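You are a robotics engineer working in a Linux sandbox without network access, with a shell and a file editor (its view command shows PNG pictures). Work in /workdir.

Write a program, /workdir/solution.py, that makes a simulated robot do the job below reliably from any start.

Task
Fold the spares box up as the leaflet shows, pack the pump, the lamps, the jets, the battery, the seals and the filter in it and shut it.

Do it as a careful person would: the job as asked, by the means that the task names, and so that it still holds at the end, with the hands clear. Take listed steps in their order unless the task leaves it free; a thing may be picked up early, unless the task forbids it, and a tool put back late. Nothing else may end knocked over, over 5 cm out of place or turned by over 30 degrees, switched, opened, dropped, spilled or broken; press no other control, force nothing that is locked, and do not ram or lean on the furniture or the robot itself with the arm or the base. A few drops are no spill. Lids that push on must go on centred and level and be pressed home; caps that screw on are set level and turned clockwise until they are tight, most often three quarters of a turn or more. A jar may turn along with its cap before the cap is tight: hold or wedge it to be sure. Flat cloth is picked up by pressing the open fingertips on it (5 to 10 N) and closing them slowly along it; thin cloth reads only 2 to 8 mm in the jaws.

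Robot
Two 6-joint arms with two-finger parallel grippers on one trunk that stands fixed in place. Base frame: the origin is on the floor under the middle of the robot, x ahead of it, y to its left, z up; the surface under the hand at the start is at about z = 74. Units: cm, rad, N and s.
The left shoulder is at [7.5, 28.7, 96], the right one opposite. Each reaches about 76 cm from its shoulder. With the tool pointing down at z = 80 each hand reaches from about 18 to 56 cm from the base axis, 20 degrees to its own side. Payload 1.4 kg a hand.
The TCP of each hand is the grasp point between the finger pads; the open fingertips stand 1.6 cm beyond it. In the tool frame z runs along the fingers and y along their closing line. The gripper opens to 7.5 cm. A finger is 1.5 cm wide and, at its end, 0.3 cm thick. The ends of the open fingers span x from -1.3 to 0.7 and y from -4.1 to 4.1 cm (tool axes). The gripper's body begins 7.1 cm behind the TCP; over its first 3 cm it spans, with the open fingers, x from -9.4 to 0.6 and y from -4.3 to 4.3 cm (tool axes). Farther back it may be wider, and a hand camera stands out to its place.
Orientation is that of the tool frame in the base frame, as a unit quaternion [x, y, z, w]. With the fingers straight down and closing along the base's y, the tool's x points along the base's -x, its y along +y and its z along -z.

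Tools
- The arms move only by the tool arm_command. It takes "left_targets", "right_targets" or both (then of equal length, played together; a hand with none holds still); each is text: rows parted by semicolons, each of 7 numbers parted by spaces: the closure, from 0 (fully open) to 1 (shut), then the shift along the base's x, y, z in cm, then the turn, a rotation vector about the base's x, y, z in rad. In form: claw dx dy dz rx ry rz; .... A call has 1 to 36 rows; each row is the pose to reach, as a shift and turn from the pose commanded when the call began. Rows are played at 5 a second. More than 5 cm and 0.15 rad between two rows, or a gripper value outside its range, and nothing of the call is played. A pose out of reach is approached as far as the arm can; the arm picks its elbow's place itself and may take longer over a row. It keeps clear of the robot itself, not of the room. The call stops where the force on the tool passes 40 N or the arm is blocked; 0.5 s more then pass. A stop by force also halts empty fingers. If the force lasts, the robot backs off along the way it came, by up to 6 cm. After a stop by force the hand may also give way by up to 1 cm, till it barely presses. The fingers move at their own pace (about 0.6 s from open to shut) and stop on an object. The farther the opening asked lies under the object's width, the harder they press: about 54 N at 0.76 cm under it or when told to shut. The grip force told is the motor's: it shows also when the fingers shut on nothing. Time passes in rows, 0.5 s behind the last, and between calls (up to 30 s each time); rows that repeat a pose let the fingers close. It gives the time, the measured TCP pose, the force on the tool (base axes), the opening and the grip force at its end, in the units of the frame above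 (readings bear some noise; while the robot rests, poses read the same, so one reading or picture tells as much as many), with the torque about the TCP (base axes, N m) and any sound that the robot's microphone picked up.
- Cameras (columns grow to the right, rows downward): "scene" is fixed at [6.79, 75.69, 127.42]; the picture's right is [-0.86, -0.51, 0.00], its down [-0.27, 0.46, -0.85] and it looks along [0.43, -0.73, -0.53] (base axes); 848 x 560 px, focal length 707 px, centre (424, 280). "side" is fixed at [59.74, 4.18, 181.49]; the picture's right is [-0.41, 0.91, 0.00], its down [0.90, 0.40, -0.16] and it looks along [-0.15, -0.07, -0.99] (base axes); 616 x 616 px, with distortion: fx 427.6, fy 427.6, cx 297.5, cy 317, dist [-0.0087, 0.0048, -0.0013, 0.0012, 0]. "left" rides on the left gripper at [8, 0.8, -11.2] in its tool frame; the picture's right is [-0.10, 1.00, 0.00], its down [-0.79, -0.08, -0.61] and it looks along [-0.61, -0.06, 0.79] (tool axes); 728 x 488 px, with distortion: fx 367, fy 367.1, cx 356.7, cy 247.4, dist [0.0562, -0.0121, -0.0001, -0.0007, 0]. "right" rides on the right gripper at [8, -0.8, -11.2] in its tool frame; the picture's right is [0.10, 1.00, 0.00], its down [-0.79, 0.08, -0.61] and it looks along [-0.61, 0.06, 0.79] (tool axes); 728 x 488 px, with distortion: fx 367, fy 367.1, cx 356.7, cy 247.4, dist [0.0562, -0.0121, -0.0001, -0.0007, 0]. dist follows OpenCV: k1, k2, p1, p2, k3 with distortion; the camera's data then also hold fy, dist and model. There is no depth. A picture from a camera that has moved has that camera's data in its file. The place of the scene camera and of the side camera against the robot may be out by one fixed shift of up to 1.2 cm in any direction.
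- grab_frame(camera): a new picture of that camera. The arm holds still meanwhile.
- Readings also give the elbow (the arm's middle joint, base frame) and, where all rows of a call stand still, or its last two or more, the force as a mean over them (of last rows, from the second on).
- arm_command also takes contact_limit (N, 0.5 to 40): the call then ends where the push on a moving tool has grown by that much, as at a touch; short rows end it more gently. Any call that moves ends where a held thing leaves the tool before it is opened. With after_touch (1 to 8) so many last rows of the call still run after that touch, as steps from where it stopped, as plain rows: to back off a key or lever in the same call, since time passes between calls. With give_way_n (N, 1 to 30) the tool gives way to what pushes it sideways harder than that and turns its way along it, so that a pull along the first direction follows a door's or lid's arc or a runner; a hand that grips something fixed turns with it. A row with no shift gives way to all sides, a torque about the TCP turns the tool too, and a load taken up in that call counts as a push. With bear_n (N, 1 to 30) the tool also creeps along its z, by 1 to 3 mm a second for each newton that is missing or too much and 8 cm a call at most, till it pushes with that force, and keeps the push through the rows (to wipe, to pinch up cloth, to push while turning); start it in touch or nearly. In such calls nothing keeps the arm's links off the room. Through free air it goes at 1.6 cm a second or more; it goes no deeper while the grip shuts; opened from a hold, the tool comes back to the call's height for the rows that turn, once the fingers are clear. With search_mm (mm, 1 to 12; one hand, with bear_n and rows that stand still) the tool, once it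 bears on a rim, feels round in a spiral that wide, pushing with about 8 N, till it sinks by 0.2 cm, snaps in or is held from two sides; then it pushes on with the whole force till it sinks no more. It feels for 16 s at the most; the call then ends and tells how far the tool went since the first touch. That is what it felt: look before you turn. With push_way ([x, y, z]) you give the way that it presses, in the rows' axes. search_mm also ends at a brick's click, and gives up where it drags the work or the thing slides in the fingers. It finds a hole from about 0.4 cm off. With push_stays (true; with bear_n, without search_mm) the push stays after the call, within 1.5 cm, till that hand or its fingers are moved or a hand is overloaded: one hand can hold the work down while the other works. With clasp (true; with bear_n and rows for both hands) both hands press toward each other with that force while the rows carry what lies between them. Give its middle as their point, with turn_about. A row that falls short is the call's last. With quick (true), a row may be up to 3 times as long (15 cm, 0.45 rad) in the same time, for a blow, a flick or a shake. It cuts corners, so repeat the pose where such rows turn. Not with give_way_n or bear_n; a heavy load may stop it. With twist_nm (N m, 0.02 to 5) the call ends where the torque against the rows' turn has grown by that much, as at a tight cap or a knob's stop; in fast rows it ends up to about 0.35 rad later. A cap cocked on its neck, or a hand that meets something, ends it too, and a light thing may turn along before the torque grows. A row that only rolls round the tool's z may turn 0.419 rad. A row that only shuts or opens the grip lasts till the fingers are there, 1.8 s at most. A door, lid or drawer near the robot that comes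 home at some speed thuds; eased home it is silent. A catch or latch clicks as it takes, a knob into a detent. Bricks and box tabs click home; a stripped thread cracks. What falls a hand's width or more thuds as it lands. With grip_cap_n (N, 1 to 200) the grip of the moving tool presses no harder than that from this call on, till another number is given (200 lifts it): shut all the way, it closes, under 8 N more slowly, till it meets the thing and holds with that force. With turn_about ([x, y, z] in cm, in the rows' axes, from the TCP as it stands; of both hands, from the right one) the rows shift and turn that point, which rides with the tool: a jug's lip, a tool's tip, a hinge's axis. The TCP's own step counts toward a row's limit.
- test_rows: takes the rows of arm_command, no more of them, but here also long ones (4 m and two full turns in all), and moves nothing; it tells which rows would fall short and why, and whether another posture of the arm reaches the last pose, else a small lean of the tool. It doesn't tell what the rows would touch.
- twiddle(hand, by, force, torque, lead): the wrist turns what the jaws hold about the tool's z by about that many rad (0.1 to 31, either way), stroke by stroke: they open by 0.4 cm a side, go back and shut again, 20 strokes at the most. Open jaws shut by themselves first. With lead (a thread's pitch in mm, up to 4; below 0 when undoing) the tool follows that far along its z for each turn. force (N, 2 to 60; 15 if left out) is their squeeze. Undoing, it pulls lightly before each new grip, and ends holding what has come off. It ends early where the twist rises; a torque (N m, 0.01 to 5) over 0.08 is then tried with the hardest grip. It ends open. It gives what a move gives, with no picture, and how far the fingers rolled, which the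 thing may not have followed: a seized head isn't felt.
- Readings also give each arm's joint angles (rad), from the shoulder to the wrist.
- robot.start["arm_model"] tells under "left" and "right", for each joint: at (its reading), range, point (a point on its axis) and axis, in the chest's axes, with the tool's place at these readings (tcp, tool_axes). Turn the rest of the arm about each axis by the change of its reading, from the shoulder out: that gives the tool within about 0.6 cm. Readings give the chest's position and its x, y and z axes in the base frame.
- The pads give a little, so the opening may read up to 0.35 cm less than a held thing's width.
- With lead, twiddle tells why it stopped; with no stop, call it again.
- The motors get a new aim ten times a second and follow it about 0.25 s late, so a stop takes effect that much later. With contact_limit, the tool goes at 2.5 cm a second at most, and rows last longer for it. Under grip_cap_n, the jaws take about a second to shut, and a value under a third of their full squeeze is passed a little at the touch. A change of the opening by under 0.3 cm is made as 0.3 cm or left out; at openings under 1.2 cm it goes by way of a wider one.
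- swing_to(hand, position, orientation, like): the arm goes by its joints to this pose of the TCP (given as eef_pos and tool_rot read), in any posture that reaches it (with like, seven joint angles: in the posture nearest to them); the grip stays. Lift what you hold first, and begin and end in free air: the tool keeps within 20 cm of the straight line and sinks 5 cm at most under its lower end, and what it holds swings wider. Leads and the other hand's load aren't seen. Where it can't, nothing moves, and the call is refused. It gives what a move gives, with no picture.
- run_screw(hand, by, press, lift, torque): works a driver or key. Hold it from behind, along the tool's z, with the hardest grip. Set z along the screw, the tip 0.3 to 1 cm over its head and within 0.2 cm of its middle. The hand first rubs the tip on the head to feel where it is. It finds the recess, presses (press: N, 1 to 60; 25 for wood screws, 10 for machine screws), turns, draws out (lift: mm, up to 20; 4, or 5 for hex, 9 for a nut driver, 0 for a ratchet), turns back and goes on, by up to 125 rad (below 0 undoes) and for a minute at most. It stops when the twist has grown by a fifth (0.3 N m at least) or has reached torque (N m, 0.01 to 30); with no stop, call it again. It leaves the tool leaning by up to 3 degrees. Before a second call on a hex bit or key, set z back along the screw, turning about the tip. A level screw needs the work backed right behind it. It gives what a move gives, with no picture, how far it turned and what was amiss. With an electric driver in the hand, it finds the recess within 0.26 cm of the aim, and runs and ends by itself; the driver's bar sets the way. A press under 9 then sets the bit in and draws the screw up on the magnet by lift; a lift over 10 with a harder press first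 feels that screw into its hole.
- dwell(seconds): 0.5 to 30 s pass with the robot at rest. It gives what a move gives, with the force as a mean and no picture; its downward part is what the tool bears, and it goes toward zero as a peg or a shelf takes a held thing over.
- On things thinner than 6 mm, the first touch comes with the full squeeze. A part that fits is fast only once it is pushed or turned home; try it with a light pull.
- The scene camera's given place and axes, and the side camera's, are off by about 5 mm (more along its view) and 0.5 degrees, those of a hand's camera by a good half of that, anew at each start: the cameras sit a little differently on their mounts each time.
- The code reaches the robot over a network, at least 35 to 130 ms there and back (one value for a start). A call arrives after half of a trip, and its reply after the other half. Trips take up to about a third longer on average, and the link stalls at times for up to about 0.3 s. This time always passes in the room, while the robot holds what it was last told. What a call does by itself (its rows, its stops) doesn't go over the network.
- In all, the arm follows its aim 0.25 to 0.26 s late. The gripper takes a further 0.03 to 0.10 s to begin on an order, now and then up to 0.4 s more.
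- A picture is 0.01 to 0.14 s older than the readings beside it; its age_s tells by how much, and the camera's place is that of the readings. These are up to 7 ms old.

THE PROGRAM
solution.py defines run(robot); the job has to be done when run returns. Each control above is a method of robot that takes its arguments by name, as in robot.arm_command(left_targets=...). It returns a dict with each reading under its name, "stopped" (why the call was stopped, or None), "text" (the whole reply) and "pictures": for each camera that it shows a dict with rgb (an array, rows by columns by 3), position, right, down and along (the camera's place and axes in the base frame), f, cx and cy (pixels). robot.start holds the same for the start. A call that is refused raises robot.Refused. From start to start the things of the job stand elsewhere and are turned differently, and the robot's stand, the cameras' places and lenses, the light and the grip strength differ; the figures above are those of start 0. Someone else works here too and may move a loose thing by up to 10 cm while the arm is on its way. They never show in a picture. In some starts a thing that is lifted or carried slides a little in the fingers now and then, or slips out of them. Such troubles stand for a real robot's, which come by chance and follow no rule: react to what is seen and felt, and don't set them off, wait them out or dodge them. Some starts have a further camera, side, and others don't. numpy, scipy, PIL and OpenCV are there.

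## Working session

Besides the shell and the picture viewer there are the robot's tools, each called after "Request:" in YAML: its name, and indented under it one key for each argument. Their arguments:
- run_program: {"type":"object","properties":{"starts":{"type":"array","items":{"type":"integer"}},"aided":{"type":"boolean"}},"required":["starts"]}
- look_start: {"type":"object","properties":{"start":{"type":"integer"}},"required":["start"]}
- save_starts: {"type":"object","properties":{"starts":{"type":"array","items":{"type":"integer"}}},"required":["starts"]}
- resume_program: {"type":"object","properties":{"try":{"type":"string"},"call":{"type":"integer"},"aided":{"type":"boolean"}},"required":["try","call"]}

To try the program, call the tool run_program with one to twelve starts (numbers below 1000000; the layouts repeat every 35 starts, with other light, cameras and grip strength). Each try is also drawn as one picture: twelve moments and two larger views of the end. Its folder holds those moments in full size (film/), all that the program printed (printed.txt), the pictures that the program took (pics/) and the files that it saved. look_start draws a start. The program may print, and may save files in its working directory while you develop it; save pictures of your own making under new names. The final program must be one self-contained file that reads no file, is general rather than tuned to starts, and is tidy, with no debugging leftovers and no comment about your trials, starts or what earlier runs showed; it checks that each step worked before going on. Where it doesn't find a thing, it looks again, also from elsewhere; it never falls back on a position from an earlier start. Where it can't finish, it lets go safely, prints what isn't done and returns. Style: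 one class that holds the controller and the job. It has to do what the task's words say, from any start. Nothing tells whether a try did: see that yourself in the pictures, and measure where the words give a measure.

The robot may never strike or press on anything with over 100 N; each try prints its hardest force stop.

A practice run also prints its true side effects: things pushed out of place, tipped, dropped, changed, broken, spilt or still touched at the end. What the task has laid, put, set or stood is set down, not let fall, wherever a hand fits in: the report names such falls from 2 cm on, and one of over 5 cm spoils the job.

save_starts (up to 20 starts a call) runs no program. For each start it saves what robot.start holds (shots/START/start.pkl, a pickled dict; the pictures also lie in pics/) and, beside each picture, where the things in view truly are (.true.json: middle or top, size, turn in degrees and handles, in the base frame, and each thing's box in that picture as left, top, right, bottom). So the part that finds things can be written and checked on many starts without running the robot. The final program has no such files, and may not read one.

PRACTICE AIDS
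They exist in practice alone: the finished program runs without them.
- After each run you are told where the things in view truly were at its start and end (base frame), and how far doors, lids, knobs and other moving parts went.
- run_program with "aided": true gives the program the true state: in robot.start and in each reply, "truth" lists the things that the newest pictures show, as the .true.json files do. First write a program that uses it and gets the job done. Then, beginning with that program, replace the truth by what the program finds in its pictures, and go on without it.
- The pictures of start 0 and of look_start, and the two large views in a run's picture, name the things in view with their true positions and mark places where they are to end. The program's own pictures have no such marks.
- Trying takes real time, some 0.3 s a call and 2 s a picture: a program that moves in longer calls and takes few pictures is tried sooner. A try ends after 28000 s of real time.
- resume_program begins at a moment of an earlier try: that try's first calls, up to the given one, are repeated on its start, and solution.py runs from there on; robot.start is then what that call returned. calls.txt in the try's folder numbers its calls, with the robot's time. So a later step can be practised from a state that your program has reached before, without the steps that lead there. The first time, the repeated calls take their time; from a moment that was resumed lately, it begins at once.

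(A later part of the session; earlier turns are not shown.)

```bash
cd /workdir && cat src/c_see.py
```

```text
    # ---------------------------------------------------------------- pictures

    def camera_pose(self, picture):
        return self.mirrored(pose(picture["position"], rotation_of([picture["right"], picture["down"], picture["along"]])))

    def view(self, camera, picture=None):
        """A new picture, with the camera's true pose and a mask of what the robot doesn't hide."""
        if picture is None:
            picture = self.robot.grab_frame(camera=self.limb(camera))["pictures"][self.limb(camera)]
        smooth = gaussian_filter(np.asarray(picture["rgb"], np.float32), (0.7, 0.7, 0))
        view = {"camera": camera, "rgb": smooth, "fx": picture["f"], "fy": self.mirror * picture.get("fy", picture["f"]),
                "cx": picture["cx"], "cy": picture["cy"], "dist": picture.get("dist", np.zeros(5)) * np.array([1, 1, self.mirror, 1, 1]),
                "warm": smooth[..., 0] - smooth[..., 2], "light": smooth.mean(2),
                "tint": np.log((smooth[..., 0] + 6) / (smooth[..., 2] + 6)), "told": self.camera_pose(picture)}
        if camera in HANDS:
            view["joints"] = self.solve(camera, view["told"] @ inverse(self.mount[camera]), self.joints(camera))[0]
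        self.place(view)
        view["clear"] = self.unhidden(view)
        return view

    def place(self, view):
        camera = view["camera"]
        if camera in HANDS:
            view["pose"] = self.real(camera, view["joints"]) @ self.mount[camera] @ self.lens_error[camera]
        else:
            view["pose"] = view["told"] @ self.lens_error[camera]

    def unhidden(self, view):
        lumps = [cuboid((-6, 16.6), (-41, 41), (84, 92))]
        for hand in HANDS:
            own = hand == view["camera"]
            joints = view["joints"] if own else self.joints(hand)
            parts = gripper_parts(self.width(hand))
            lumps += [apply(self.real(hand, joints), part) for part in (parts[:-1] if own else parts)]
            _, points, axes = self.forward(hand, joints)
            links = [*points[:5], points[4] + 6 * axes[4] * self.chain[hand]["sense"] * self.mirror]
            ball = cuboid((-3, 3), (-3, 3), (-3, 3))
            lumps += [np.vstack([a + ball, b + ball]) for a, b in zip(links, links[1:]) if not own]
        hidden = np.zeros(view["light"].shape, np.uint8)
        for lump in lumps:
            points = (lump[:, None, None] + np.linspace(0, 1, 5)[:, None] * (lump[None] - lump[:, None])[:, :, None])
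            points = points.reshape(-1, 3)
            points = points[apply(inverse(view["pose"]), points)[:, 2] > 1.0]
            if len(points) > 2:
                pixels = np.clip(project(view, points), -3000, 3000).astype(np.int32)
                cv2.fillConvexPoly(hidden, cv2.convexHull(pixels), 1)
        hidden = cv2.dilate(hidden, np.ones((11, 11) if view["camera"] in HANDS else (5, 5)))
        return (hidden == 0).astype(np.float32)

    def lens_shift(self, view):
        """How far a hand camera sits from its given place, by the outline of the open fingers."""
        hand, half = view["camera"], self.width(view["camera"]) / 2
        z = np.linspace(-3.5, 1.0, 10)
        thick = np.array([1.77, 1.57, 1.35, 1.15, 0.94, 0.76, 0.67, 0.58, 0.47, 0.39])
        deep = np.array([4.08, 3.68, 3.35, 3.03, 2.71, 2.44, 2.16, 1.76, 1.41, 0.9])
        lines = np.array([np.stack(np.broadcast_arrays(x, s * (half + y), z), 1)
                          for s in (1, -1) for x, y in ((0.6, thick), (-deep, 0))])
        level = np.log(view["light"] + 10)

        def seen(shift):
            return project({**view, "pose": self.mount[hand] @ pose(shift)}, lines)

        shift = np.zeros(3)
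        for reach in (20, 10, 4):
            pixels = seen(shift)
            normals = np.gradient(pixels, axis=1)[..., ::-1] * (1, -1)
            normals *= np.sign(normals * (pixels - pixels[[1, 0, 3, 2]]))[..., :1] / np.linalg.norm(normals, axis=2)[..., None]
            offsets = np.arange(-reach - 2, reach + 2.1, 0.5)
            values = sample(level, (pixels[:, :, None] + offsets[:, None] * normals[:, :, None]).reshape(40, -1, 2))
            found, height = peak(values[:, 4:] - values[:, :-4], offsets[2:-2])
            shift = least_squares(
                lambda x: np.r_[(((seen(x) - pixels) * normals).sum(2).ravel() - found)[height > 0.1] * 4 / reach, x / 0.4],
                shift, loss="soft_l1").x
        return shift

    # ---------------------------------------------------------------- the box in pictures

    def covered(self, frames, eye, points, margin):
        """For each point: whether card lies before it, and whether its ray meets card at all."""
        before, met = np.zeros(len(points), bool), np.zeros(len(points), bool)
        for name, frame in frames.items():
            back = inverse(frame)
            start, ends = apply(back, eye), apply(back, points)
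            rise = ends[:, 2] - start[2]
            share = (CARD / 2 - start[2]) / np.where(abs(rise) < 1e-9, 1e-9, rise)
            hit = within(PANELS[name][3], start + share[:, None] * (ends - start), margin) & (share > 0)
            met |= hit
            before |= hit & ((1 - share) * np.linalg.norm(ends - start, axis=1) > 0.25)
        return before, met

    def outline(self, view, box, folds, panels=None):
        """The edges of the box, or of some of its panels, that this view should show."""
        frames = panel_frames(box, folds)
        stack = np.array(list(frames.values()))[EDGES[:, 0].astype(int)]
        eye = view["pose"][:3, 3]
        middle = np.einsum("nij,nj->ni", stack[:, :3], np.c_[EDGES[:, 1:3], np.tile((CARD / 2, 1), (len(EDGES), 1))])
        outward = np.einsum("nij,nj->ni", stack[:, :3, :2], EDGES[:, 3:5])
        rays = (eye - middle) / np.linalg.norm(eye - middle, axis=1)[:, None]
        facing = (rays * stack[:, :3, 2]).sum(1)
        crease = EDGES[:, 5].astype(int)
        bend = np.where(crease >= 0, np.array([folds[name] for name in CREASES])[crease], 0.0)
        lit = (crease == -1) & ((rays * outward).sum(1) > 0) & (outward[:, 2] > 0.5)
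        points = middle + (np.sign(facing) * np.where(lit, -0.5, 1) * CARD / 2)[:, None] * stack[:, :3, 2]
        points -= (np.sign(facing) * CARD / 2 * np.tan(np.radians(np.clip(bend, 0, 100) / 2)))[:, None] * outward
        pixels = project(view, points)
        along = project(view, points + 0.05 * np.cross(outward, stack[:, :3, 2])) - pixels
        normals = np.c_[along[:, 1], -along[:, 0]] / (np.linalg.norm(along, axis=1)[:, None] + 1e-9)
        normals *= np.sign((normals * (project(view, points + 0.05 * outward) - pixels)).sum(1))[:, None]
        keep = (abs(facing) > 0.13) & ((crease < 0) | (bend > 35)) & (sample(view["clear"], pixels) > 0.99)
        keep &= (apply(inverse(view["pose"]), points)[:, 2] > 3) & (True if panels is None else panels[EDGES[:, 0].astype(int)])
        keep[keep] = ~self.covered(frames, eye, (points + lit[:, None] * 0.25 * outward)[keep], 0.1)[0]
        sideways = outward - (outward * rays).sum(1)[:, None] * rays
        beside = points + 0.55 * sideways / np.linalg.norm(sideways, axis=1)[:, None]
        free = ~self.covered(frames, eye, beside[keep], 0.0)[1] | (crease[keep] == -2)
        return {"panel": EDGES[keep, 0].astype(int), "local": np.einsum("nji,nj->ni", stack[keep, :3, :3], points[keep] - stack[keep, :3, 3]),
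                "pixels": pixels[keep], "normals": normals[keep], "free": free, "cut": crease[keep] < 0,
                "slot": crease[keep] == -2}

    def edge_strength(self, view, edges, reach):
        """How much each place along the edges' normals looks like the end of a card face."""
        offsets = np.arange(-reach - 3, reach + 3.1, 0.5)
        line = edges["pixels"][:, None] + offsets[:, None] * edges["normals"][:, None]
        warm, light, tint, clear = (sample(view[key], line) for key in ("warm", "light", "tint", "clear"))
        inner, outer = slice(4, -8), slice(8, -4)
        drop = (warm[:, inner] - warm[:, outer]) / (np.maximum(warm[:, :-12], 0) + 15)
        change = (light[:, inner] - light[:, outer]) / (light[:, :-12] + 15)
        shade = np.where(edges["cut"][:, None], np.maximum(change, -0.7 * change), abs(change))
        strength = np.where(edges["free"][:, None], drop, 2 * shade)
        strength *= (tint[:, :-12] > 0.22) & (clear[:, :-12] > 0.99) & (clear[:, 12:] > 0.99)
        return strength, offsets[6:-6]

    def fit_box(self, views, box, folds, box_spread, fold_spread, view_spread, reaches, panels=None):
        """Fit the box's pose, its creases and the views' poses to the edges in the pictures.

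        The spreads tell how far each may be off. Returns the box, the folds, the information
        matrix of all unknowns and the share of the expected edges that were found."""
        size = 6 + len(CREASES)
        spread = np.r_[box_spread, np.radians([fold_spread.get(name, 1.0) for name in CREASES]),
                       np.concatenate([view_spread(view) for view in views])]
        total, folds = np.zeros(len(spread)), dict(folds)
        for reach in reaches:
            found = []
            for view in views:
                edges = self.outline(view, box, folds, panels)
                near = reach if view["camera"] in HANDS else max(2, round(reach / 3))
                strength, offsets = self.edge_strength(view, edges, near)
                offset, height = peak(np.minimum(strength, 0.6 + 0.1 * strength) * (1 - 0.3 * (offsets / near) ** 2), offsets)
                edges["targets"] = edges["pixels"] + offset[:, None] * edges["normals"]
                edges["trust"] = np.where(edges["free"], 1.0 * (height > 0.2), 0.35 * (height > 0.13))
                edges["trust"] *= ~edges["slot"] | (reach <= 5)
                edges["scale"] = max(0.6, near / 5)
                found.append(edges)
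            for _ in range(3):
                frames = panel_frames(box, folds)
                stack = np.array(list(frames.values()))
                pivots = np.array([apply(frames[name], (*PANELS[name][1], CARD / 2)) for name in CREASES])
                axes = np.array([frames[name][:3, :2] @ PANELS[name][2] for name in CREASES])
                normal, pull, hits, expected = np.diag(spread ** -2.0), total / spread ** 2, 0, 1
                for k, (view, edges) in enumerate(zip(views, found)):
                    frame = stack[edges["panel"]]
                    points = np.einsum("nij,nj->ni", frame[:, :3, :3], edges["local"]) + frame[:, :3, 3]
                    pixels = project(view, points)
                    miss = ((pixels - edges["targets"]) * edges["normals"]).sum(1)
                    grade = np.stack([((project(view, points + 0.01 * axis) - pixels) * edges["normals"]).sum(1) / 0.01
                                      for axis in np.eye(3)], 1)
                    slope = np.zeros((len(points), len(spread)))
                    slope[:, :6] = np.c_[grade, np.cross(points - box[:3, 3], grade)]
                    slope[:, 6:size] = (np.cross(axes, points[:, None] - pivots) * grade[:, None]).sum(2) * CARRIES[edges["panel"]]
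                    slope[:, size + 6 * k:size + 6 * k + 6] = -np.c_[grade, np.cross(points - self.pivot(view), grade)]
                    weight = edges["trust"] / (1 + (miss / edges["scale"]) ** 2) / (2.5 * edges["scale"]) ** 2
                    normal += slope.T @ (slope * weight[:, None])
                    pull += slope.T @ (weight * miss)
                    hits += (edges["free"] & (edges["trust"] > 0) & (abs(miss) < 1.5)).sum()
                    expected += edges["free"].sum()
                step = -np.linalg.solve(normal, pull)
                total += step
                box = about(box[:3, 3], step[:6]) @ box
                folds = {name: folds[name] + np.degrees(step[6 + k]) for k, name in enumerate(CREASES)}
                for k, view in enumerate(views):
                    view["pose"] = about(self.pivot(view), step[size + 6 * k:size + 6 * k + 6]) @ view["pose"]
        return {"box": box, "folds": folds, "information": normal, "share": hits / expected, "hits": hits}

    def pivot(self, view):
        """The point about which a view's pose is least sure to turn: a hand's TCP, or the camera."""
        if view["camera"] in HANDS:
            return (view["pose"] @ inverse(self.mount[view["camera"]]))[:3, 3]
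        return view["pose"][:3, 3]

    # ---------------------------------------------------------------- finding the blank, calibration

    def top_view(self, view, key, grid):
        pixels = project(view, grid)
        seen = (sample(view["clear"], pixels) > 0.99) & (apply(inverse(view["pose"]), grid)[..., 2] > 1)
        return sample(view[key], pixels), seen

    def find_box(self, views, yaws):
        """The box's rough pose: its shape, as each camera would see it, is slid and turned over the card-coloured places."""
        cell = 0.75
        grid = table_grid(np.arange(-15, 105, cell), np.arange(-75, 75, cell), TABLE + CARD)
        span = np.arange(-49, 50) * cell
        votes = []
        for view in views:
            tint, seen = self.top_view(view, "tint", grid)
            votes.append((seen * np.clip((tint - 0.27) / 0.12, -1, 1) * (tint < 0.95)).astype(np.float32))
        flat = max(map(abs, self.folds.values())) < 5
        best = (-np.inf, None)
        for yaw in yaws:
            frames = panel_frames(pose(self.box[:3, 3], rot("z", yaw)), self.folds)
            points = table_grid(span, span, CARD).reshape(-1, 3) + self.box[:3, 3]
            scores = 0
            for view, vote in [(views[0], sum(votes))] if flat else zip(views, votes):
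                shape = self.covered(frames, view["pose"][:3, 3], points, 0.2)[1].reshape(99, 99).astype(np.float32)
                scores = scores + cv2.matchTemplate(vote, shape, cv2.TM_CCORR)
            i, j = np.unravel_index(scores.argmax(), scores.shape)
            if scores[i, j] > best[0]:
                best = (scores[i, j], pose(grid[i + 49, j + 49] - (0, 0, CARD), rot("z", yaw)))
        return best[1] if best[0] * cell ** 2 > 250 else None

    def scan_folds(self, views, box, folds, name):
        """The angles of a crease, and of the creases that go with it, that agree best with the pictures."""
        coarse = np.arange(0, 97, 6.0)
        options = {"front": [{"front": a, "top": b, "inner": b} for a in coarse for b in coarse],
                   "back": [{"back": a, "lid": b} for a in coarse for b in coarse]}
        options = options.get(name, [{name: a} for a in np.arange(0, 124, 3.0)])
        moved = CARRIES[:, CREASES.index(name)]
        scores = np.array([-0.02 * sum(abs(angle - folds[key]) for key, angle in option.items()) for option in options])

        def parts(option, wanted):
            return {key: frame for (key, frame), taken in zip(panel_frames(box, {**folds, **option}).items(), wanted) if taken}

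        for view in views:
            eye = view["pose"][:3, 3]
            crease = apply(parts({}, moved)[name], (*PANELS[name][1], 0))
            span = np.linspace(-24, 24, 61)
            points = table_grid(span, span, 0).reshape(-1, 3) @ view["pose"][:3, :3].T + crease
            tint, seen = self.top_view(view, "tint", points)
            seen &= ~self.covered(parts({}, ~moved), eye, points, 0.3)[1]
            points, votes = points[seen], 0.3 * np.clip((tint[seen] - 0.27) / 0.12, -1, 1)
            scores += [votes[self.covered(parts(option, moved), eye, points, 0.0)[1]].sum() for option in options]
        for k in np.argsort(-scores)[:45]:
            for view in views:
                edges = self.outline(view, box, {**folds, **options[k]}, moved)
                strength, _ = self.edge_strength(view, edges, 4 if view["camera"] in HANDS else 1)
                scores[k] += 100 + (np.clip(strength.max(1, initial=0), 0, 0.45) - 0.17).sum()
        return options[scores.argmax()]

    def track(self, views, unsure):
        """Fit the box to new views. unsure names the creases that have just been worked."""
        def doubt(view):
            return np.repeat((0.3, 0.01) if view["camera"] in HANDS else (0.03, 0.0004), 3)

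        def fit(box, folds, reaches, loose, panels):
            spread = {name: 6.0 if name in loose else 3.0 for name in CREASES}
            return self.fit_box(views, box, folds, (1.5, 1.5, 0.02, 0.001, 0.001, 0.08), spread, doubt, reaches, panels)

        sure = ~CARRIES[:, [CREASES.index(name) for name in unsure]].any(1)
        result = fit(self.box, self.folds, (45, 30, 18, 10, 5), (), sure)
        if result["share"] < 0.5:
            poses = [view["pose"] for view in views]
            for view in views:
                self.place(view)
            box = self.find_box(views, heading(self.box) + np.arange(-48, 49, 4))
            second = result if box is None else fit(box, self.folds, (30, 18, 10, 5), (), sure)
            if second["hits"] > result["hits"]:
                result = second
            else:
                for view, frame in zip(views, poses):
                    view["pose"] = frame
        folds, loose = result["folds"], {}
        for name in unsure:
            loose.update(self.scan_folds(views, result["box"], {**folds, **loose}, name))
        return fit(result["box"], {**folds, **loose}, (18, 10, 5, 3) if len(loose) > len(unsure) else (10, 5, 3), loose, None)

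    def look(self, hand, *unsure):
        """Measure the box, its creases, and where this hand truly is beside it."""
        self.take_stock(hand)
        for attempt in range(3):
            self.drift[hand] = np.eye(4)
            views = [self.view(camera) for camera in (hand, *self.fixed[:attempt + 1])]
            told = views[0]["pose"]
            fit = self.track(views, unsure)
            if fit["share"] > 0.35 and fit["hits"] > 40:
                self.box, self.folds = pose((*fit["box"][:2, 3], TABLE), rot("z", heading(fit["box"]))), fit["folds"]
                self.drift[hand] = views[0]["pose"] @ inverse(told)
                return views
            self.move(hand, self.above(hand, self.aim(hand), 8) if attempt == 0 else self.overlook(hand))
        raise Unfinished("the box can't be made out")

    def overlook(self, hand):
        """A pose from which a hand's camera sees all of the box."""
        way = 1 if hand == "right" else -1
        return pose((np.clip(self.box[0, 3] - 2, 34, 40), -14 * way + 6, TABLE + 25), rot("z", 55 * way) @ DOWN)

    def locate_view(self, view):
        """A view's pose against the flat blank, with its information matrix, or None."""
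        for search in (False, True):
            box = self.find_box([view], heading(self.box) + np.arange(-12, 13, 3)) if search else self.box
            if box is not None:
                moved = dict(view)
                fit = self.fit_box([moved], box, self.folds, np.full(6, 1e-5), dict.fromkeys(CREASES, 0.01),
                                   lambda _: np.repeat((1.5, 0.06), 3), (60, 45, 30, 20, 12, 7, 4, 3, 3))
                if fit["share"] > 0.6 and fit["hits"] > 50:
                    return {**moved, "in box": inverse(box) @ moved["pose"], "information": fit["information"][-6:, -6:]}
        return None

    def calibrate(self, sightings):
        """Find the arms' and the fixed cameras' errors, and the blank's pose, from views of the blank."""
        spread = np.r_[5, 5, 0.2, np.tile(np.r_[np.full(6, 0.03), 0.02, 0.02, 0.03], 2),
                       np.tile([0.9, 0.9, 0.9, 0.008, 0.008, 0.008], len(self.fixed))]
        first = self.box
        for hand in HANDS:
            self.drift[hand] = np.eye(4)
        roots = []
        for view in sightings:
            play = np.r_[np.full(3, 0.12), np.full(3, 0.004)] if view["camera"] in HANDS else np.full(6, 1e-4)
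            roots.append(np.linalg.cholesky(np.linalg.inv(np.linalg.inv(view["information"]) + np.diag(play ** 2))).T)

        def residuals(x):
            self.box = about(first[:3, 3], np.r_[x[:2], 0, 0, 0, x[2]]) @ first
            for k, hand in enumerate(HANDS):
                self.arm_error[hand] = x[3 + 9 * k:12 + 9 * k]
            for k, camera in enumerate(self.fixed):
                self.lens_error[camera] = about(np.zeros(3), x[21 + 6 * k:27 + 6 * k])
            result = [x / spread]
            for view, root in zip(sightings, roots):
                self.place(view)
                measured = {**view, "pose": self.box @ view["in box"]}
                result.append(root @ np.r_[self.pivot(measured) - self.pivot(view), gap(measured["pose"], view["pose"])[3:]])
            return np.concatenate(result)

        best = least_squares(residuals, np.zeros(len(spread)), x_scale=spread, loss="soft_l1", f_scale=2.0, max_nfev=12)
        return residuals(best.x)[len(spread):].reshape(-1, 6)

    def survey_poses(self, hand):
        """Poses of many kinds from which a hand's camera sees the blank and the table beside it."""
        way = 1 if hand == "right" else -1
        middle = np.clip(apply(self.box, (-3, 5, 0)), (34, -5, TABLE), (39, 5, TABLE))
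        stances = [(0, -8, 18, 0, 0), (0, -8, 12, 40, 0), (2, -2, 9, 90, 0), (8, -5, 9, 80, 25), (-3, -3, 9, 50, 25),
                   (-2, -5, 9, 0, 0), (0, -18, 9, 90, 0), (12, -26, 14, 50, 25), (2, -38, 16, 55, 0)]
        poses = [pose(middle + (x, way * y, z), rot("z", way * turn) @ rot("y", -lean) @ DOWN) for x, y, z, turn, lean in stances]
        return [target for target in poses if self.reaches(hand, target)]

    def find_blank(self):
        self.move_both({hand: [0, self.home(hand)] for hand in HANDS})
        for hand in (None, *HANDS):
            if hand:
                self.move(hand, self.overlook(hand))
            box = self.find_box([self.view(camera) for camera in (*HANDS, *self.fixed)], np.arange(0, 360, 4))
            if hand:
                self.park(hand)
            if box is not None:
                self.box = box
                return
        raise Unfinished("the blank isn't to be seen")

    def survey(self):
        """Find the blank, the table and the cartons, and set the arms and cameras right by the blank."""
        self.find_blank()
        if abs(heading(self.box)) > 90:
            self.swap_sides()
        for _ in range(3):
            views = [self.view(camera) for camera in (*self.fixed, *HANDS)]
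            first = self.locate_view(views[0])
            for hand in HANDS:
                for target in self.survey_poses(hand):
                    self.move(hand, target)
                    views.append(self.view(hand))
                self.park(hand)
                shifts = [self.lens_shift(view) for view in views if view["camera"] == hand]
                self.lens_error[hand] = pose(np.median(shifts, 0))
            last = self.locate_view(self.view("scene"))
            if first and last and np.linalg.norm(apply(last["in box"] @ inverse(first["in box"]), (0, 0, 0))) < 1.0:
                sightings = [sighting for sighting in map(self.locate_view, views) if sighting]
                if all(sum(sighting["camera"] == hand for sighting in sightings) >= 4 for hand in HANDS):
                    break
            self.find_blank()
        else:
            raise Unfinished("the blank can't be measured")
        self.calibrate(sightings)
        for view in views:
            self.place(view)
        self.table = self.find_table(views)
        self.note_cartons(views)
```

```bash
cd /workdir && cat src/d_things.py src/f_pack.py src/z_dev.py tools/build.py
```

```text
    # ---------------------------------------------------------------- the table and the cartons in pictures

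    def laid_flat(self, view, grid):
        """The logarithm of a picture's colours at the points of a grid, and which of them it shows."""
        pixels = project(view, grid).astype(np.float32)
        seen = (cv2.remap(view["clear"], pixels, None, cv2.INTER_LINEAR) > 0.99) & (apply(inverse(view["pose"]), grid)[..., 2] > 1)
        return np.log(cv2.remap(view["rgb"], pixels, None, cv2.INTER_LINEAR) + 6), seen

    def find_table(self, views):
        """The table's front edge and its two ends: the first straight lines on the way out from the blank."""
        xs, ys = np.arange(14, 60, 0.4), np.arange(-72, 72, 0.4)
        steps = [[], []]
        for view in views:
            colour, seen = self.laid_flat(view, table_grid(xs, ys, TABLE))
            seen &= cv2.dilate((colour[..., 0] - colour[..., 2] > 0.2).astype(np.uint8), np.ones((5, 5))) == 0
            for axis in (0, 1):
                step = np.linalg.norm(np.roll(colour, 1, axis) - np.roll(colour, -1, axis), axis=2)
                step = cv2.dilate(step, np.ones((3, 1) if axis == 0 else (1, 3)))
                steps[axis].append(np.where(np.roll(seen, 2, axis) & np.roll(seen, -2, axis), step > 0.13, np.nan))

        def first(places, marks):
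            count = np.isfinite(marks).sum(0)
            ends = np.flatnonzero((count < 15) | (np.nansum(marks, 0) > 0.55 * count))
            return places[ends[0] if len(ends) else -1]

        near = xs < self.box[0, 3] + 5
        front = first(xs[near][::-1], np.hstack(steps[0]).T[np.tile(abs(ys) < 50, len(views))][:, near][:, ::-1])
        marks = np.vstack([step[xs > front + 2] for step in steps[1]])
        return front - 0.7, first(ys[ys < -35][::-1], marks[:, ys < -35][:, ::-1]), first(ys[ys > 35], marks[:, ys > 35])

    def patches(self, view, name):
        """The patches of a carton's colour over the table: their points, and which of these border on something hidden."""
        if "grid" not in view:
            front, right, left = self.table
            view["grid"] = table_grid(np.arange(front, 86, 0.16), np.arange(right - 1, left + 1, 0.16), TABLE + 1.5)
            colour, view["seen"] = self.laid_flat(view, view["grid"])
            chroma, level = colour[..., ::2] - colour[..., 1:2], colour.mean(2)
            grey = view["seen"] & (np.linalg.norm(chroma, axis=2) < 0.2)
            grey &= abs(level - np.percentile(level[grey], 35)) < 0.3 if grey.sum() > 100 else True
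            white, usual = (np.median(chroma[grey], 0), np.median(level[grey])) if grey.sum() > 100 else (0, level.mean())
            weight, total = (cv2.blur(cv2.blur((grey * x).astype(np.float32), (75, 75)), (75, 75)) for x in (1, level - usual))
            view["chroma"], view["level"] = chroma - white, level - usual - total / (weight + 0.02)
        hue, strength = CARTONS[name][1], np.linalg.norm(view["chroma"], axis=2)
        if hue is None:
            mask = (strength < 0.17) & (view["level"] > 0.36)
        else:
            mask = (view["chroma"] @ unit(hue) > 0.972 * strength) & (strength > 0.38 * np.linalg.norm(hue) - 0.06)
        mask = cv2.morphologyEx((mask & view["seen"]).astype(np.uint8), cv2.MORPH_CLOSE, np.ones((5, 5)))
        count, labels, stats, _ = cv2.connectedComponentsWithStats(cv2.morphologyEx(mask, cv2.MORPH_OPEN, np.ones((4, 4))))
        cut = cv2.dilate((~view["seen"]).astype(np.uint8), np.ones((7, 7))) > 0
        return [(view["grid"][labels == k], cut[labels == k]) for k in range(1, count) if 3.5 < stats[k, 4] * 0.16 ** 2 < 70]

    def fit_carton(self, view, name, points, cut, size):
        """The pose of a carton of this size whose outline fits a patch, and the misfit."""
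        eye, corners = view["pose"][:3, 3], block(size)
        angles = np.arange(32) * np.pi / 16
        ways = np.array([np.cos(angles), np.sin(angles), 0 * angles])
        whole = ~cut[(points @ ways).argmax(0)]
        reach = (points @ ways).max(0) + 0.05

        def placed(x):
            frame = pose((*x[:2], TABLE), rot("z", x[2]))
            return shifted(frame, (0, 0, CARD * self.in_box(frame)))

        def misses(x):
            rays = apply(placed(x), corners) - eye
            extent = (eye + rays * (points[0, 2] - eye[2]) / rays[:, 2:]) @ ways
            top, outer = extent[1::2].max(0), extent.max(0)
            likely = top if CARTONS[name][1] is None else outer
            miss = reach - np.clip(reach, top, outer) + 0.25 * (reach - likely)
            return np.where(whole, miss, np.maximum(miss, 0))

        fits = [least_squares(misses, np.r_[points.mean(0)[:2], yaw], loss="soft_l1", f_scale=0.15, x_scale=(1, 1, 25), max_nfev=15)
                for yaw in (0, 45, 90, 135)]
        best = min(fits, key=lambda fit: fit.cost)
        return placed(best.x), np.sqrt(np.mean(best.fun ** 2)) + 0.5 * (1 - whole.mean())

    def spot(self, view, name):
        """A carton as one view shows it, lying flat or on its edge, or None."""
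        length, width, height = CARTONS[name][0]
        found = []
        for points, cut in self.patches(view, name):
            for size, odd in (((length, width, height), 0.0), ((length, height, width), 0.15)):
                frame, misfit = self.fit_carton(view, name, points, cut, size)
                found.append({"pose": frame, "size": size, "misfit": misfit + odd})
                if misfit < 0.2 or misfit > 1.5:
                    break
        best = min(found, key=lambda carton: carton["misfit"], default=None)
        return best if best and best["misfit"] < 0.7 else None

    def in_box(self, frame):
        x, y, _ = apply(inverse(self.box), frame[:3, 3])
        return bool(self.folds["front"] > 60 and abs(x) < 10 and abs(y) < 7.6)

    def note_cartons(self, views, names=CARTONS):
        """Take over where these views show the cartons; tells which were seen."""
        seen = set()
        for name in names:
            found = [(carton["misfit"] + np.linalg.norm(gap(view["pose"], carton["pose"])[:3]) / 300, carton)
                     for view in views for carton in [self.spot(view, name)] if carton]
            if found:
                doubt, carton = min(found, key=lambda entry: entry[0])
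                if doubt < 0.65:
                    self.cartons[name] = carton
                    seen.add(name)
        return seen

    def search(self, name):
        """Look for a carton with the fixed cameras, then with each hand's from several places."""
        for hand in HANDS:
            self.park(hand)
        if self.note_cartons([self.view(camera) for camera in (*self.fixed, *HANDS)], [name]):
            return
        last = self.cartons[name]["pose"][1, 3] if name in self.cartons else 0
        for hand in HANDS if last > 0 else HANDS[::-1]:
            way = 1 if hand == "left" else -1
            for x, y, turn, lean in ((36, 46, 0, 0), (54, 44, 0, 25), (54, 20, -10, 30), (36, 16, -30, 0), (40, 34, -80, 0)):
                self.travel(hand, pose((x, way * y, TABLE + 22), rot("z", way * turn) @ rot("y", -lean) @ DOWN), 0)
                if self.note_cartons([self.view(hand)], [name]):
                    return self.park(hand)
            self.park(hand)
        raise Unfinished(f"the {name} isn't to be seen")

    # ---------------------------------------------------------------- moving the cartons

    def grips(self, size, rough):
        """Ways to take a carton, in its own frame, the easiest first: (tool pose, span between the fingers)."""
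        options = []
        for lean, height in ((0, 0.6), (10, 0.6), (20, 0.7), (30, 0.7), (39, 0.8), (46, 0.9), (51, 1.1)):
            for turn in (0, 180, 90, 270):
                deep, wide = size[:2] if turn % 180 == 0 else size[1::-1]
                for skew in (0, 12, -12, 25, -25, 38, -38) if rough and lean > 35 else (0,):
                    span = wide * np.cos(np.radians(skew)) + min(deep, 4) * abs(np.sin(np.radians(skew)))
                    for back in (0, deep / 5, deep / 2.7) if rough and lean > 35 else (0,):
                        frame = rot("z", turn + skew)
                        grip = pose(frame @ (-back, 0, height), frame @ rot("y", -lean) @ DOWN, TIP)
                        if span < 6.1:
                            options.append((0.03 * lean + 0.05 * abs(skew) + back + 0.7 * (turn % 180 > 0), grip, span))
        return [option[1:] for option in sorted(options, key=lambda option: option[0])]

    def is_free(self, name, place, margin):
        """Whether a carton at this pose keeps a margin from the others."""
        points = apply(place, block(self.cartons[name]["size"], 0.8))
        return not any((abs(apply(inverse(other["pose"]), points)[:, :2]) < np.array(other["size"][:2]) / 2 + margin).all(1).any()
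                       for key, other in self.cartons.items() if key != name)

    def box_places(self, name, hand):
        """Poses for a carton in the box, its own place first: the left hand fills the back row, the right the front."""
        length, width, _ = self.cartons[name]["size"]
        own = np.array([CARTONS[name][2], 6.7 - length / 2 if hand == "left" else length / 2 - 6.2, CARD])
        spots = cuboid(np.linspace(width / 2 - 7.4, 7.4 - width / 2, 9), np.linspace(length / 2 - 6.2, 6.7 - length / 2, 5), (CARD,))
        places = [self.box @ pose(spot, rot("z", 90)) for spot in (own, *sorted(spots, key=lambda s: np.linalg.norm(s - own)))]
        places = [place for place in places if self.is_free(name, place, 0.3)][:8]
        return lambda grip: [place @ pose(rotation=rot("z", turn)) for place in places for turn in (0, 180)]

    def table_places(self, name, hand):
        """Poses for a carton on the table, aside from the work and handy for its arm."""
        front, right, left = self.table
        spots = cuboid(np.arange(max(front + 6, 27), 62, 2), np.arange(right + 5, left - 4.9, 1.5), (TABLE,))
        spots = spots[~self.in_the_way(spots, 4.0) & (abs(spots[:, 1]) > 30)]
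        for key, other in self.cartons.items():
            spots = spots[(np.linalg.norm(spots - other["pose"][:3, 3], axis=1) > 7.5) | (key == name)]
        reach = np.linalg.norm((spots - self.chain[hand]["points"][0])[:, :2], axis=1)
        cost = np.maximum(reach - 42, 0) + 0.25 * np.linalg.norm(spots - self.cartons[name]["pose"][:3, 3], axis=1)
        spots = spots[np.argsort(cost)][reach[np.argsort(cost)] < 56][:60:3]
        return lambda grip: [pose(spot, rot("z", self.bearing(hand, spot) + turn + 180 - heading(grip)))
                             for turn in (0, 40, -40) for spot in spots]

    def in_the_way(self, points, margin):
        """Which points lie where the blank and the hands beside it will be."""
        room = [(-18.5, -26.5), (18.5, -26.5), (18.5, 38.0), (-18.5, 38.0)]
        stands = [self.station(low, high) for low, high in ((0, 41), (self.table[0] + 12, 47))]
        way = [blend(self.box, stands[0], share) for share in np.linspace(0, 1, 6)]
        return np.any([within(room, apply(inverse(frame), points), margin) for frame in way + stands], 0)

    def plan_move(self, name, into_box):
        """A hand, a grip, its span and opening, and a goal for a carton; None if there is none."""
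        carton, points = self.cartons[name], self.obstacles(name)
        points = points[points[:, 2] > TABLE + 0.45]
        distances = {hand: np.linalg.norm((carton["pose"][:3, 3] - self.chain[hand]["points"][0])[:2]) for hand in HANDS}
        for hand in sorted(HANDS, key=distances.get):
            places = (self.box_places if into_box else self.table_places)(name, hand)
            for grip, span in self.grips(carton["size"], not into_box) if distances[hand] < 75 else ():
                pick = carton["pose"] @ grip
                if np.linalg.norm((apply(pick, (0, 0, -22)) - self.chain[hand]["points"][0])[:2]) > 58 or not self.reaches(hand, pick):
                    continue
                opening = next((w for w in np.minimum(span + np.array([3, 2, 1.2]), OPENING) if clearance(pick, w, points) > 0.3), None)
                for goal in places(grip) if opening else ():
                    if clearance(goal @ grip, span + 0.8, points) > 0.15 and self.reaches(hand, goal @ grip):
                        return {"hand": hand, "grip": grip, "span": span, "opening": opening, "goal": goal}
        return None

    def close_in(self, name, into_box):
        """Go over a carton and look at it until it lies as the plan takes it to."""
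        for _ in range(6):
            plan = (into_box and self.plan_move(name, True)) or self.plan_move(name, False)
            if plan is None:
                raise Unfinished(f"there is no way to take the {name}")
            hand, before = plan["hand"], self.cartons[name]
            self.park(OTHER[hand])
            self.travel(hand, self.above(hand, before["pose"] @ plan["grip"], 8), 0)
            self.take_stock(hand)
            if not self.note_cartons([self.view(hand)], [name]):
                self.search(name)
                continue
            carton = self.cartons[name]
            turn = wrap(heading(carton["pose"]) - heading(before["pose"]), 180)
            carton["pose"] = pose(carton["pose"][:3, 3], rot("z", heading(before["pose"]) + turn))
            if (abs(turn) < 10 and np.linalg.norm(gap(carton["pose"], before["pose"])[:3]) < 1.5 and carton["size"] == before["size"]
                    and self.reaches(hand, carton["pose"] @ plan["grip"])):
                return plan
        raise Unfinished(f"the {name} can't be made out")

    def move_carton(self, name, into_box):
        """Carry a carton into the box, or else to a handy place on the table, and see where it lies then."""
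        plan = self.close_in(name, into_box)
        hand, grip, goal = plan["hand"], plan["grip"], plan["goal"]
        pick = self.cartons[name]["pose"] @ grip
        self.move(hand, 1 - plan["opening"] / OPENING, self.above(hand, pick, 5), self.above(hand, pick, 2.2), step=2)
        self.lower(hand, pick, 2.2)
        self.move(hand, 1, grip_cap_n=30)
        carton = self.cartons.pop(name)
        if self.carry_carton(hand, goal @ grip):
            carton["pose"] = goal
        self.cartons[name] = carton
        self.move(hand, 1 - (max(self.width(hand), 1.5) + 1.0) / OPENING)
        self.move(hand, self.above(hand, self.aim(hand), max(2, TABLE + 10 - apply(self.aim(hand), TIP)[2])))
        self.move(hand, 0)
        if not self.note_cartons([self.view(hand)], [name]):
            self.search(name)

    def carry_carton(self, hand, put):
        """Set what a hand holds down at put; tells whether it stayed in the fingers."""
        def holds():
            return self.width(hand) > 1.0

        boxed = self.in_box(put)
        hover = self.above(hand, put, 8.5 if boxed else 3)
        for _ in range(3):
            if not holds() or not self.travel(hand, hover, 1, lowest=5):
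                break
        if holds() and boxed:
            before = self.box
            self.look(hand)
            put = self.box @ inverse(before) @ put
            self.move(hand, self.above(hand, put, 8.5), self.above(hand, put, 2.6), step=2)
        if not holds():
            return False
        self.lower(hand, shifted(put, (0, 0, -0.3)), 2.9)
        return holds()

    def clear_table(self):
        """Set aside the cartons that lie where the folding will go on."""
        for name in CARTONS:
            if name not in self.cartons:
                self.search(name)
        for _ in range(14):
            names = [name for name, carton in self.cartons.items()
                     if self.in_the_way(apply(carton["pose"], block(carton["size"])), 0.0).any()]
            if not names:
                return
            self.move_carton(next((name for name in names if self.plan_move(name, False)), names[0]), False)
        raise Unfinished("the cartons stay in the way")

    def pack(self, name):
        for _ in range(6):
            self.move_carton(name, True)
            if self.in_box(self.cartons[name]["pose"]):
                return
        raise Unfinished(f"the {name} doesn't get into the box")

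# ======================================================================= development only
import pickle, base64, zlib, time, traceback
np.set_printoptions(precision=2, suppress=True, linewidth=200)
_dbg = open("dbg.txt", "w")
def say(*a):
    print(*[round(float(x), 2) if isinstance(x, (float, np.floating)) else x for x in a], file=_dbg, flush=True)

SHORT = {"right side": "S+", "left side": "S-", "right front ear": "F+", "left front ear": "F-", "right back ear": "B+",
         "left back ear": "B-", "front wall": "fr", "wall top": "top", "inner wall": "in", "back wall": "bk", "lid": "lid",
         "lid flap": "flap", "right lid wing": "W+", "left lid wing": "W-"}

KEYS = {"right side": ("side", 1), "left side": ("side", -1), "right front ear": ("front ear", 1), "left front ear": ("front ear", -1),
        "right back ear": ("back ear", 1), "left back ear": ("back ear", -1), "front wall": "front", "wall top": "top", "inner wall": "inner",
        "back wall": "back", "lid": "lid", "lid flap": "flap", "right lid wing": ("wing", 1), "left lid wing": ("wing", -1)}

class Spy:
    def __init__(s, robot, n=0):
        s._r, s.n, s.start, s.Refused = robot, n, robot.start, robot.Refused
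        s.truth = {t["name"]: t for t in robot.start.get("truth", [])}
        s.fresh = set(s.truth)
    def __getattr__(s, name):
        f = getattr(s._r, name)
        def call(**kw):
            s.n += 1
            try:
                r = f(**kw)
            except s.Refused as e:
                say("REFUSED", name, e); raise
            s.truth.update({t["name"]: t for t in r.get("truth", [])})
            s.fresh = {t["name"] for t in r.get("truth", [])}
            for l in r["text"].split("\n"):
                if any(w in l for w in ("sound", "click", "hear", "thud", "short")): say("   !", s.n, l[:200])
            if r.get("stopped") and "contact_limit" not in kw: say("   ! stopped", s.n, r["stopped"][:150])
            return r
        return call

class Dev(SparesBoxJob):
    def __init__(s, robot, state=None):
        if state is None:
            super().__init__(Spy(robot))
        else:
            d = pickle.loads(zlib.decompress(base64.b64decode(state)))
            s.robot = Spy(robot, d.pop("_n")); s.push = {hand: np.zeros(6) for hand in HANDS}; s.__dict__.update(d)
        s.shots = []; s.stiff = []
        if "bias" not in s.__dict__: s.bias = s.box @ inverse(pose((34.9, 1.3, TABLE), rot("z", -9))) if state else np.eye(4)
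    def ck(s, name):
        d = {k: v for k, v in s.__dict__.items() if k not in ("robot", "shots", "sightings", "stiff")}
        d["reading"] = {k: v for k, v in s.reading.items() if k not in ("pictures", "truth")}
        d["_n"] = s.robot.n
        pickle.dump(d, open(f"ck_{name}.pkl", "wb"))
        say("== checkpoint", name, "call", s.robot.n, "t", s.reading["t"])
    def angles(s):
        return " ".join(f"{SHORT[k[11:]]}{'' if k in s.robot.fresh else '?'}={t['now']:.0f}" for k, t in s.robot.truth.items() if "now" in t and abs(t["now"]) > 0.5)
    def tell(s, hand, tag="", point=TIP):
        if tag in ("top", "rolled") or tag.endswith("!"): s.pic(hand)
        back = inverse(s.box); at = apply(back @ s.real(hand), point); b = s.robot.truth.get("spares box")
        say(f"{s.robot.n} t={s.reading['t']}", tag, hand[0], "at", at, "lag", apply(back @ s.aim(hand), point) - at,
            "F", back[:3, :3] @ s.reading[hand + "_contact_force"], "w", s.reading[hand + "_width"], "g", s.reading[hand + "_grip_force"], "|", s.angles(), "|",
            (b["centre"], b["yaw"], b["tilt"]) if b else "", "STOP" if s.reading.get("stopped") else "")
    def play(s, rows, **o):
        r = super().play(rows, **o)
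        for h in HANDS:
            q = s.joints(h)
            s.stiff.append((h, s.solve(h, s.command[h], q)[0], q, s.reading[h + "_contact_force"], s.reading[h + "_moment"], s.forward(h, q), r))
        return r
    def pic(s, camera):
        return s.robot.grab_frame(camera=camera)
    def true_box(s):
        b = s.robot.truth["spares box"]
        return pose((*b["centre"][:2], TABLE), rot("z", b["yaw"]))
    def true_folds(s):
        return {KEYS[k[11:]]: t["now"] for k, t in s.robot.truth.items() if "now" in t}
    def sync(s, *cameras):
        for c in cameras:
            r = s.pic(c)
            s.shots.append({"camera": c, "picture": {**r["pictures"][c], "rgb": np.asarray(r["pictures"][c]["rgb"], np.uint8)}, "state": s.state(), "truth": dict(s.robot.truth), "fresh": set(s.robot.fresh)})
        s.box = s.bias @ s.true_box(); s.folds.update(s.true_folds())
        if "spares box lid" in s.robot.fresh and "spares box back wall" not in s.robot.fresh:
            c = apply(inverse(s.true_box()), s.robot.truth["spares box lid"]["centre"])
            s.folds["back"] = min(np.arange(0, 100, 0.5), key=lambda b: np.linalg.norm(apply(panel_frames(np.eye(4), {**s.folds, "back": b})["lid"], (0, 21.11, 0.15)) - c))
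    def look(s, hand):
        s.take_stock(hand); s.sync(hand); s.tell(hand, 'look')
    def state(s):
        d = {k: v for k, v in s.__dict__.items() if k not in ("robot", "shots", "sightings", "stiff")}
        d["reading"] = {k: v for k, v in s.reading.items() if k not in ("pictures", "truth")}
        return pickle.loads(pickle.dumps(d))
"""build.py [exp.py [ck.pkl]] : no args -> the final program"""
import sys,glob,base64,zlib,pickle
parts=sorted(glob.glob('src/[a-h]_*.py'))
txt=''.join(open(f).read() for f in parts)
if len(sys.argv)>1:
    txt+=open('src/z_dev.py').read()
    st=None
    if len(sys.argv)>2:
        raw=open(sys.argv[2],'rb').read();st=base64.b64encode(zlib.compress(raw)).decode();print('resume at call',pickle.loads(raw)['_n'])
    txt+='\nSTATE = %r\n'%st+open(sys.argv[1]).read()
    txt+='''
def run(robot):
    s = Exp(robot, STATE)
    try:
        s.exp()
    except Exception:
        say(traceback.format_exc()); print(traceback.format_exc()[-150:])
    s.ck('end')
    pickle.dump(s.stiff, open('stiff.pkl', 'wb'))
    if s.shots: pickle.dump(s.shots, open("shots.pkl", "wb"))
'''
else:
    txt+='\n\ndef run(robot):\n    SparesBoxJob(robot).run()\n'
open('solution.py','w').write(txt);compile(txt,'solution.py','exec');print(len(txt.split('\n')),'lines')
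```

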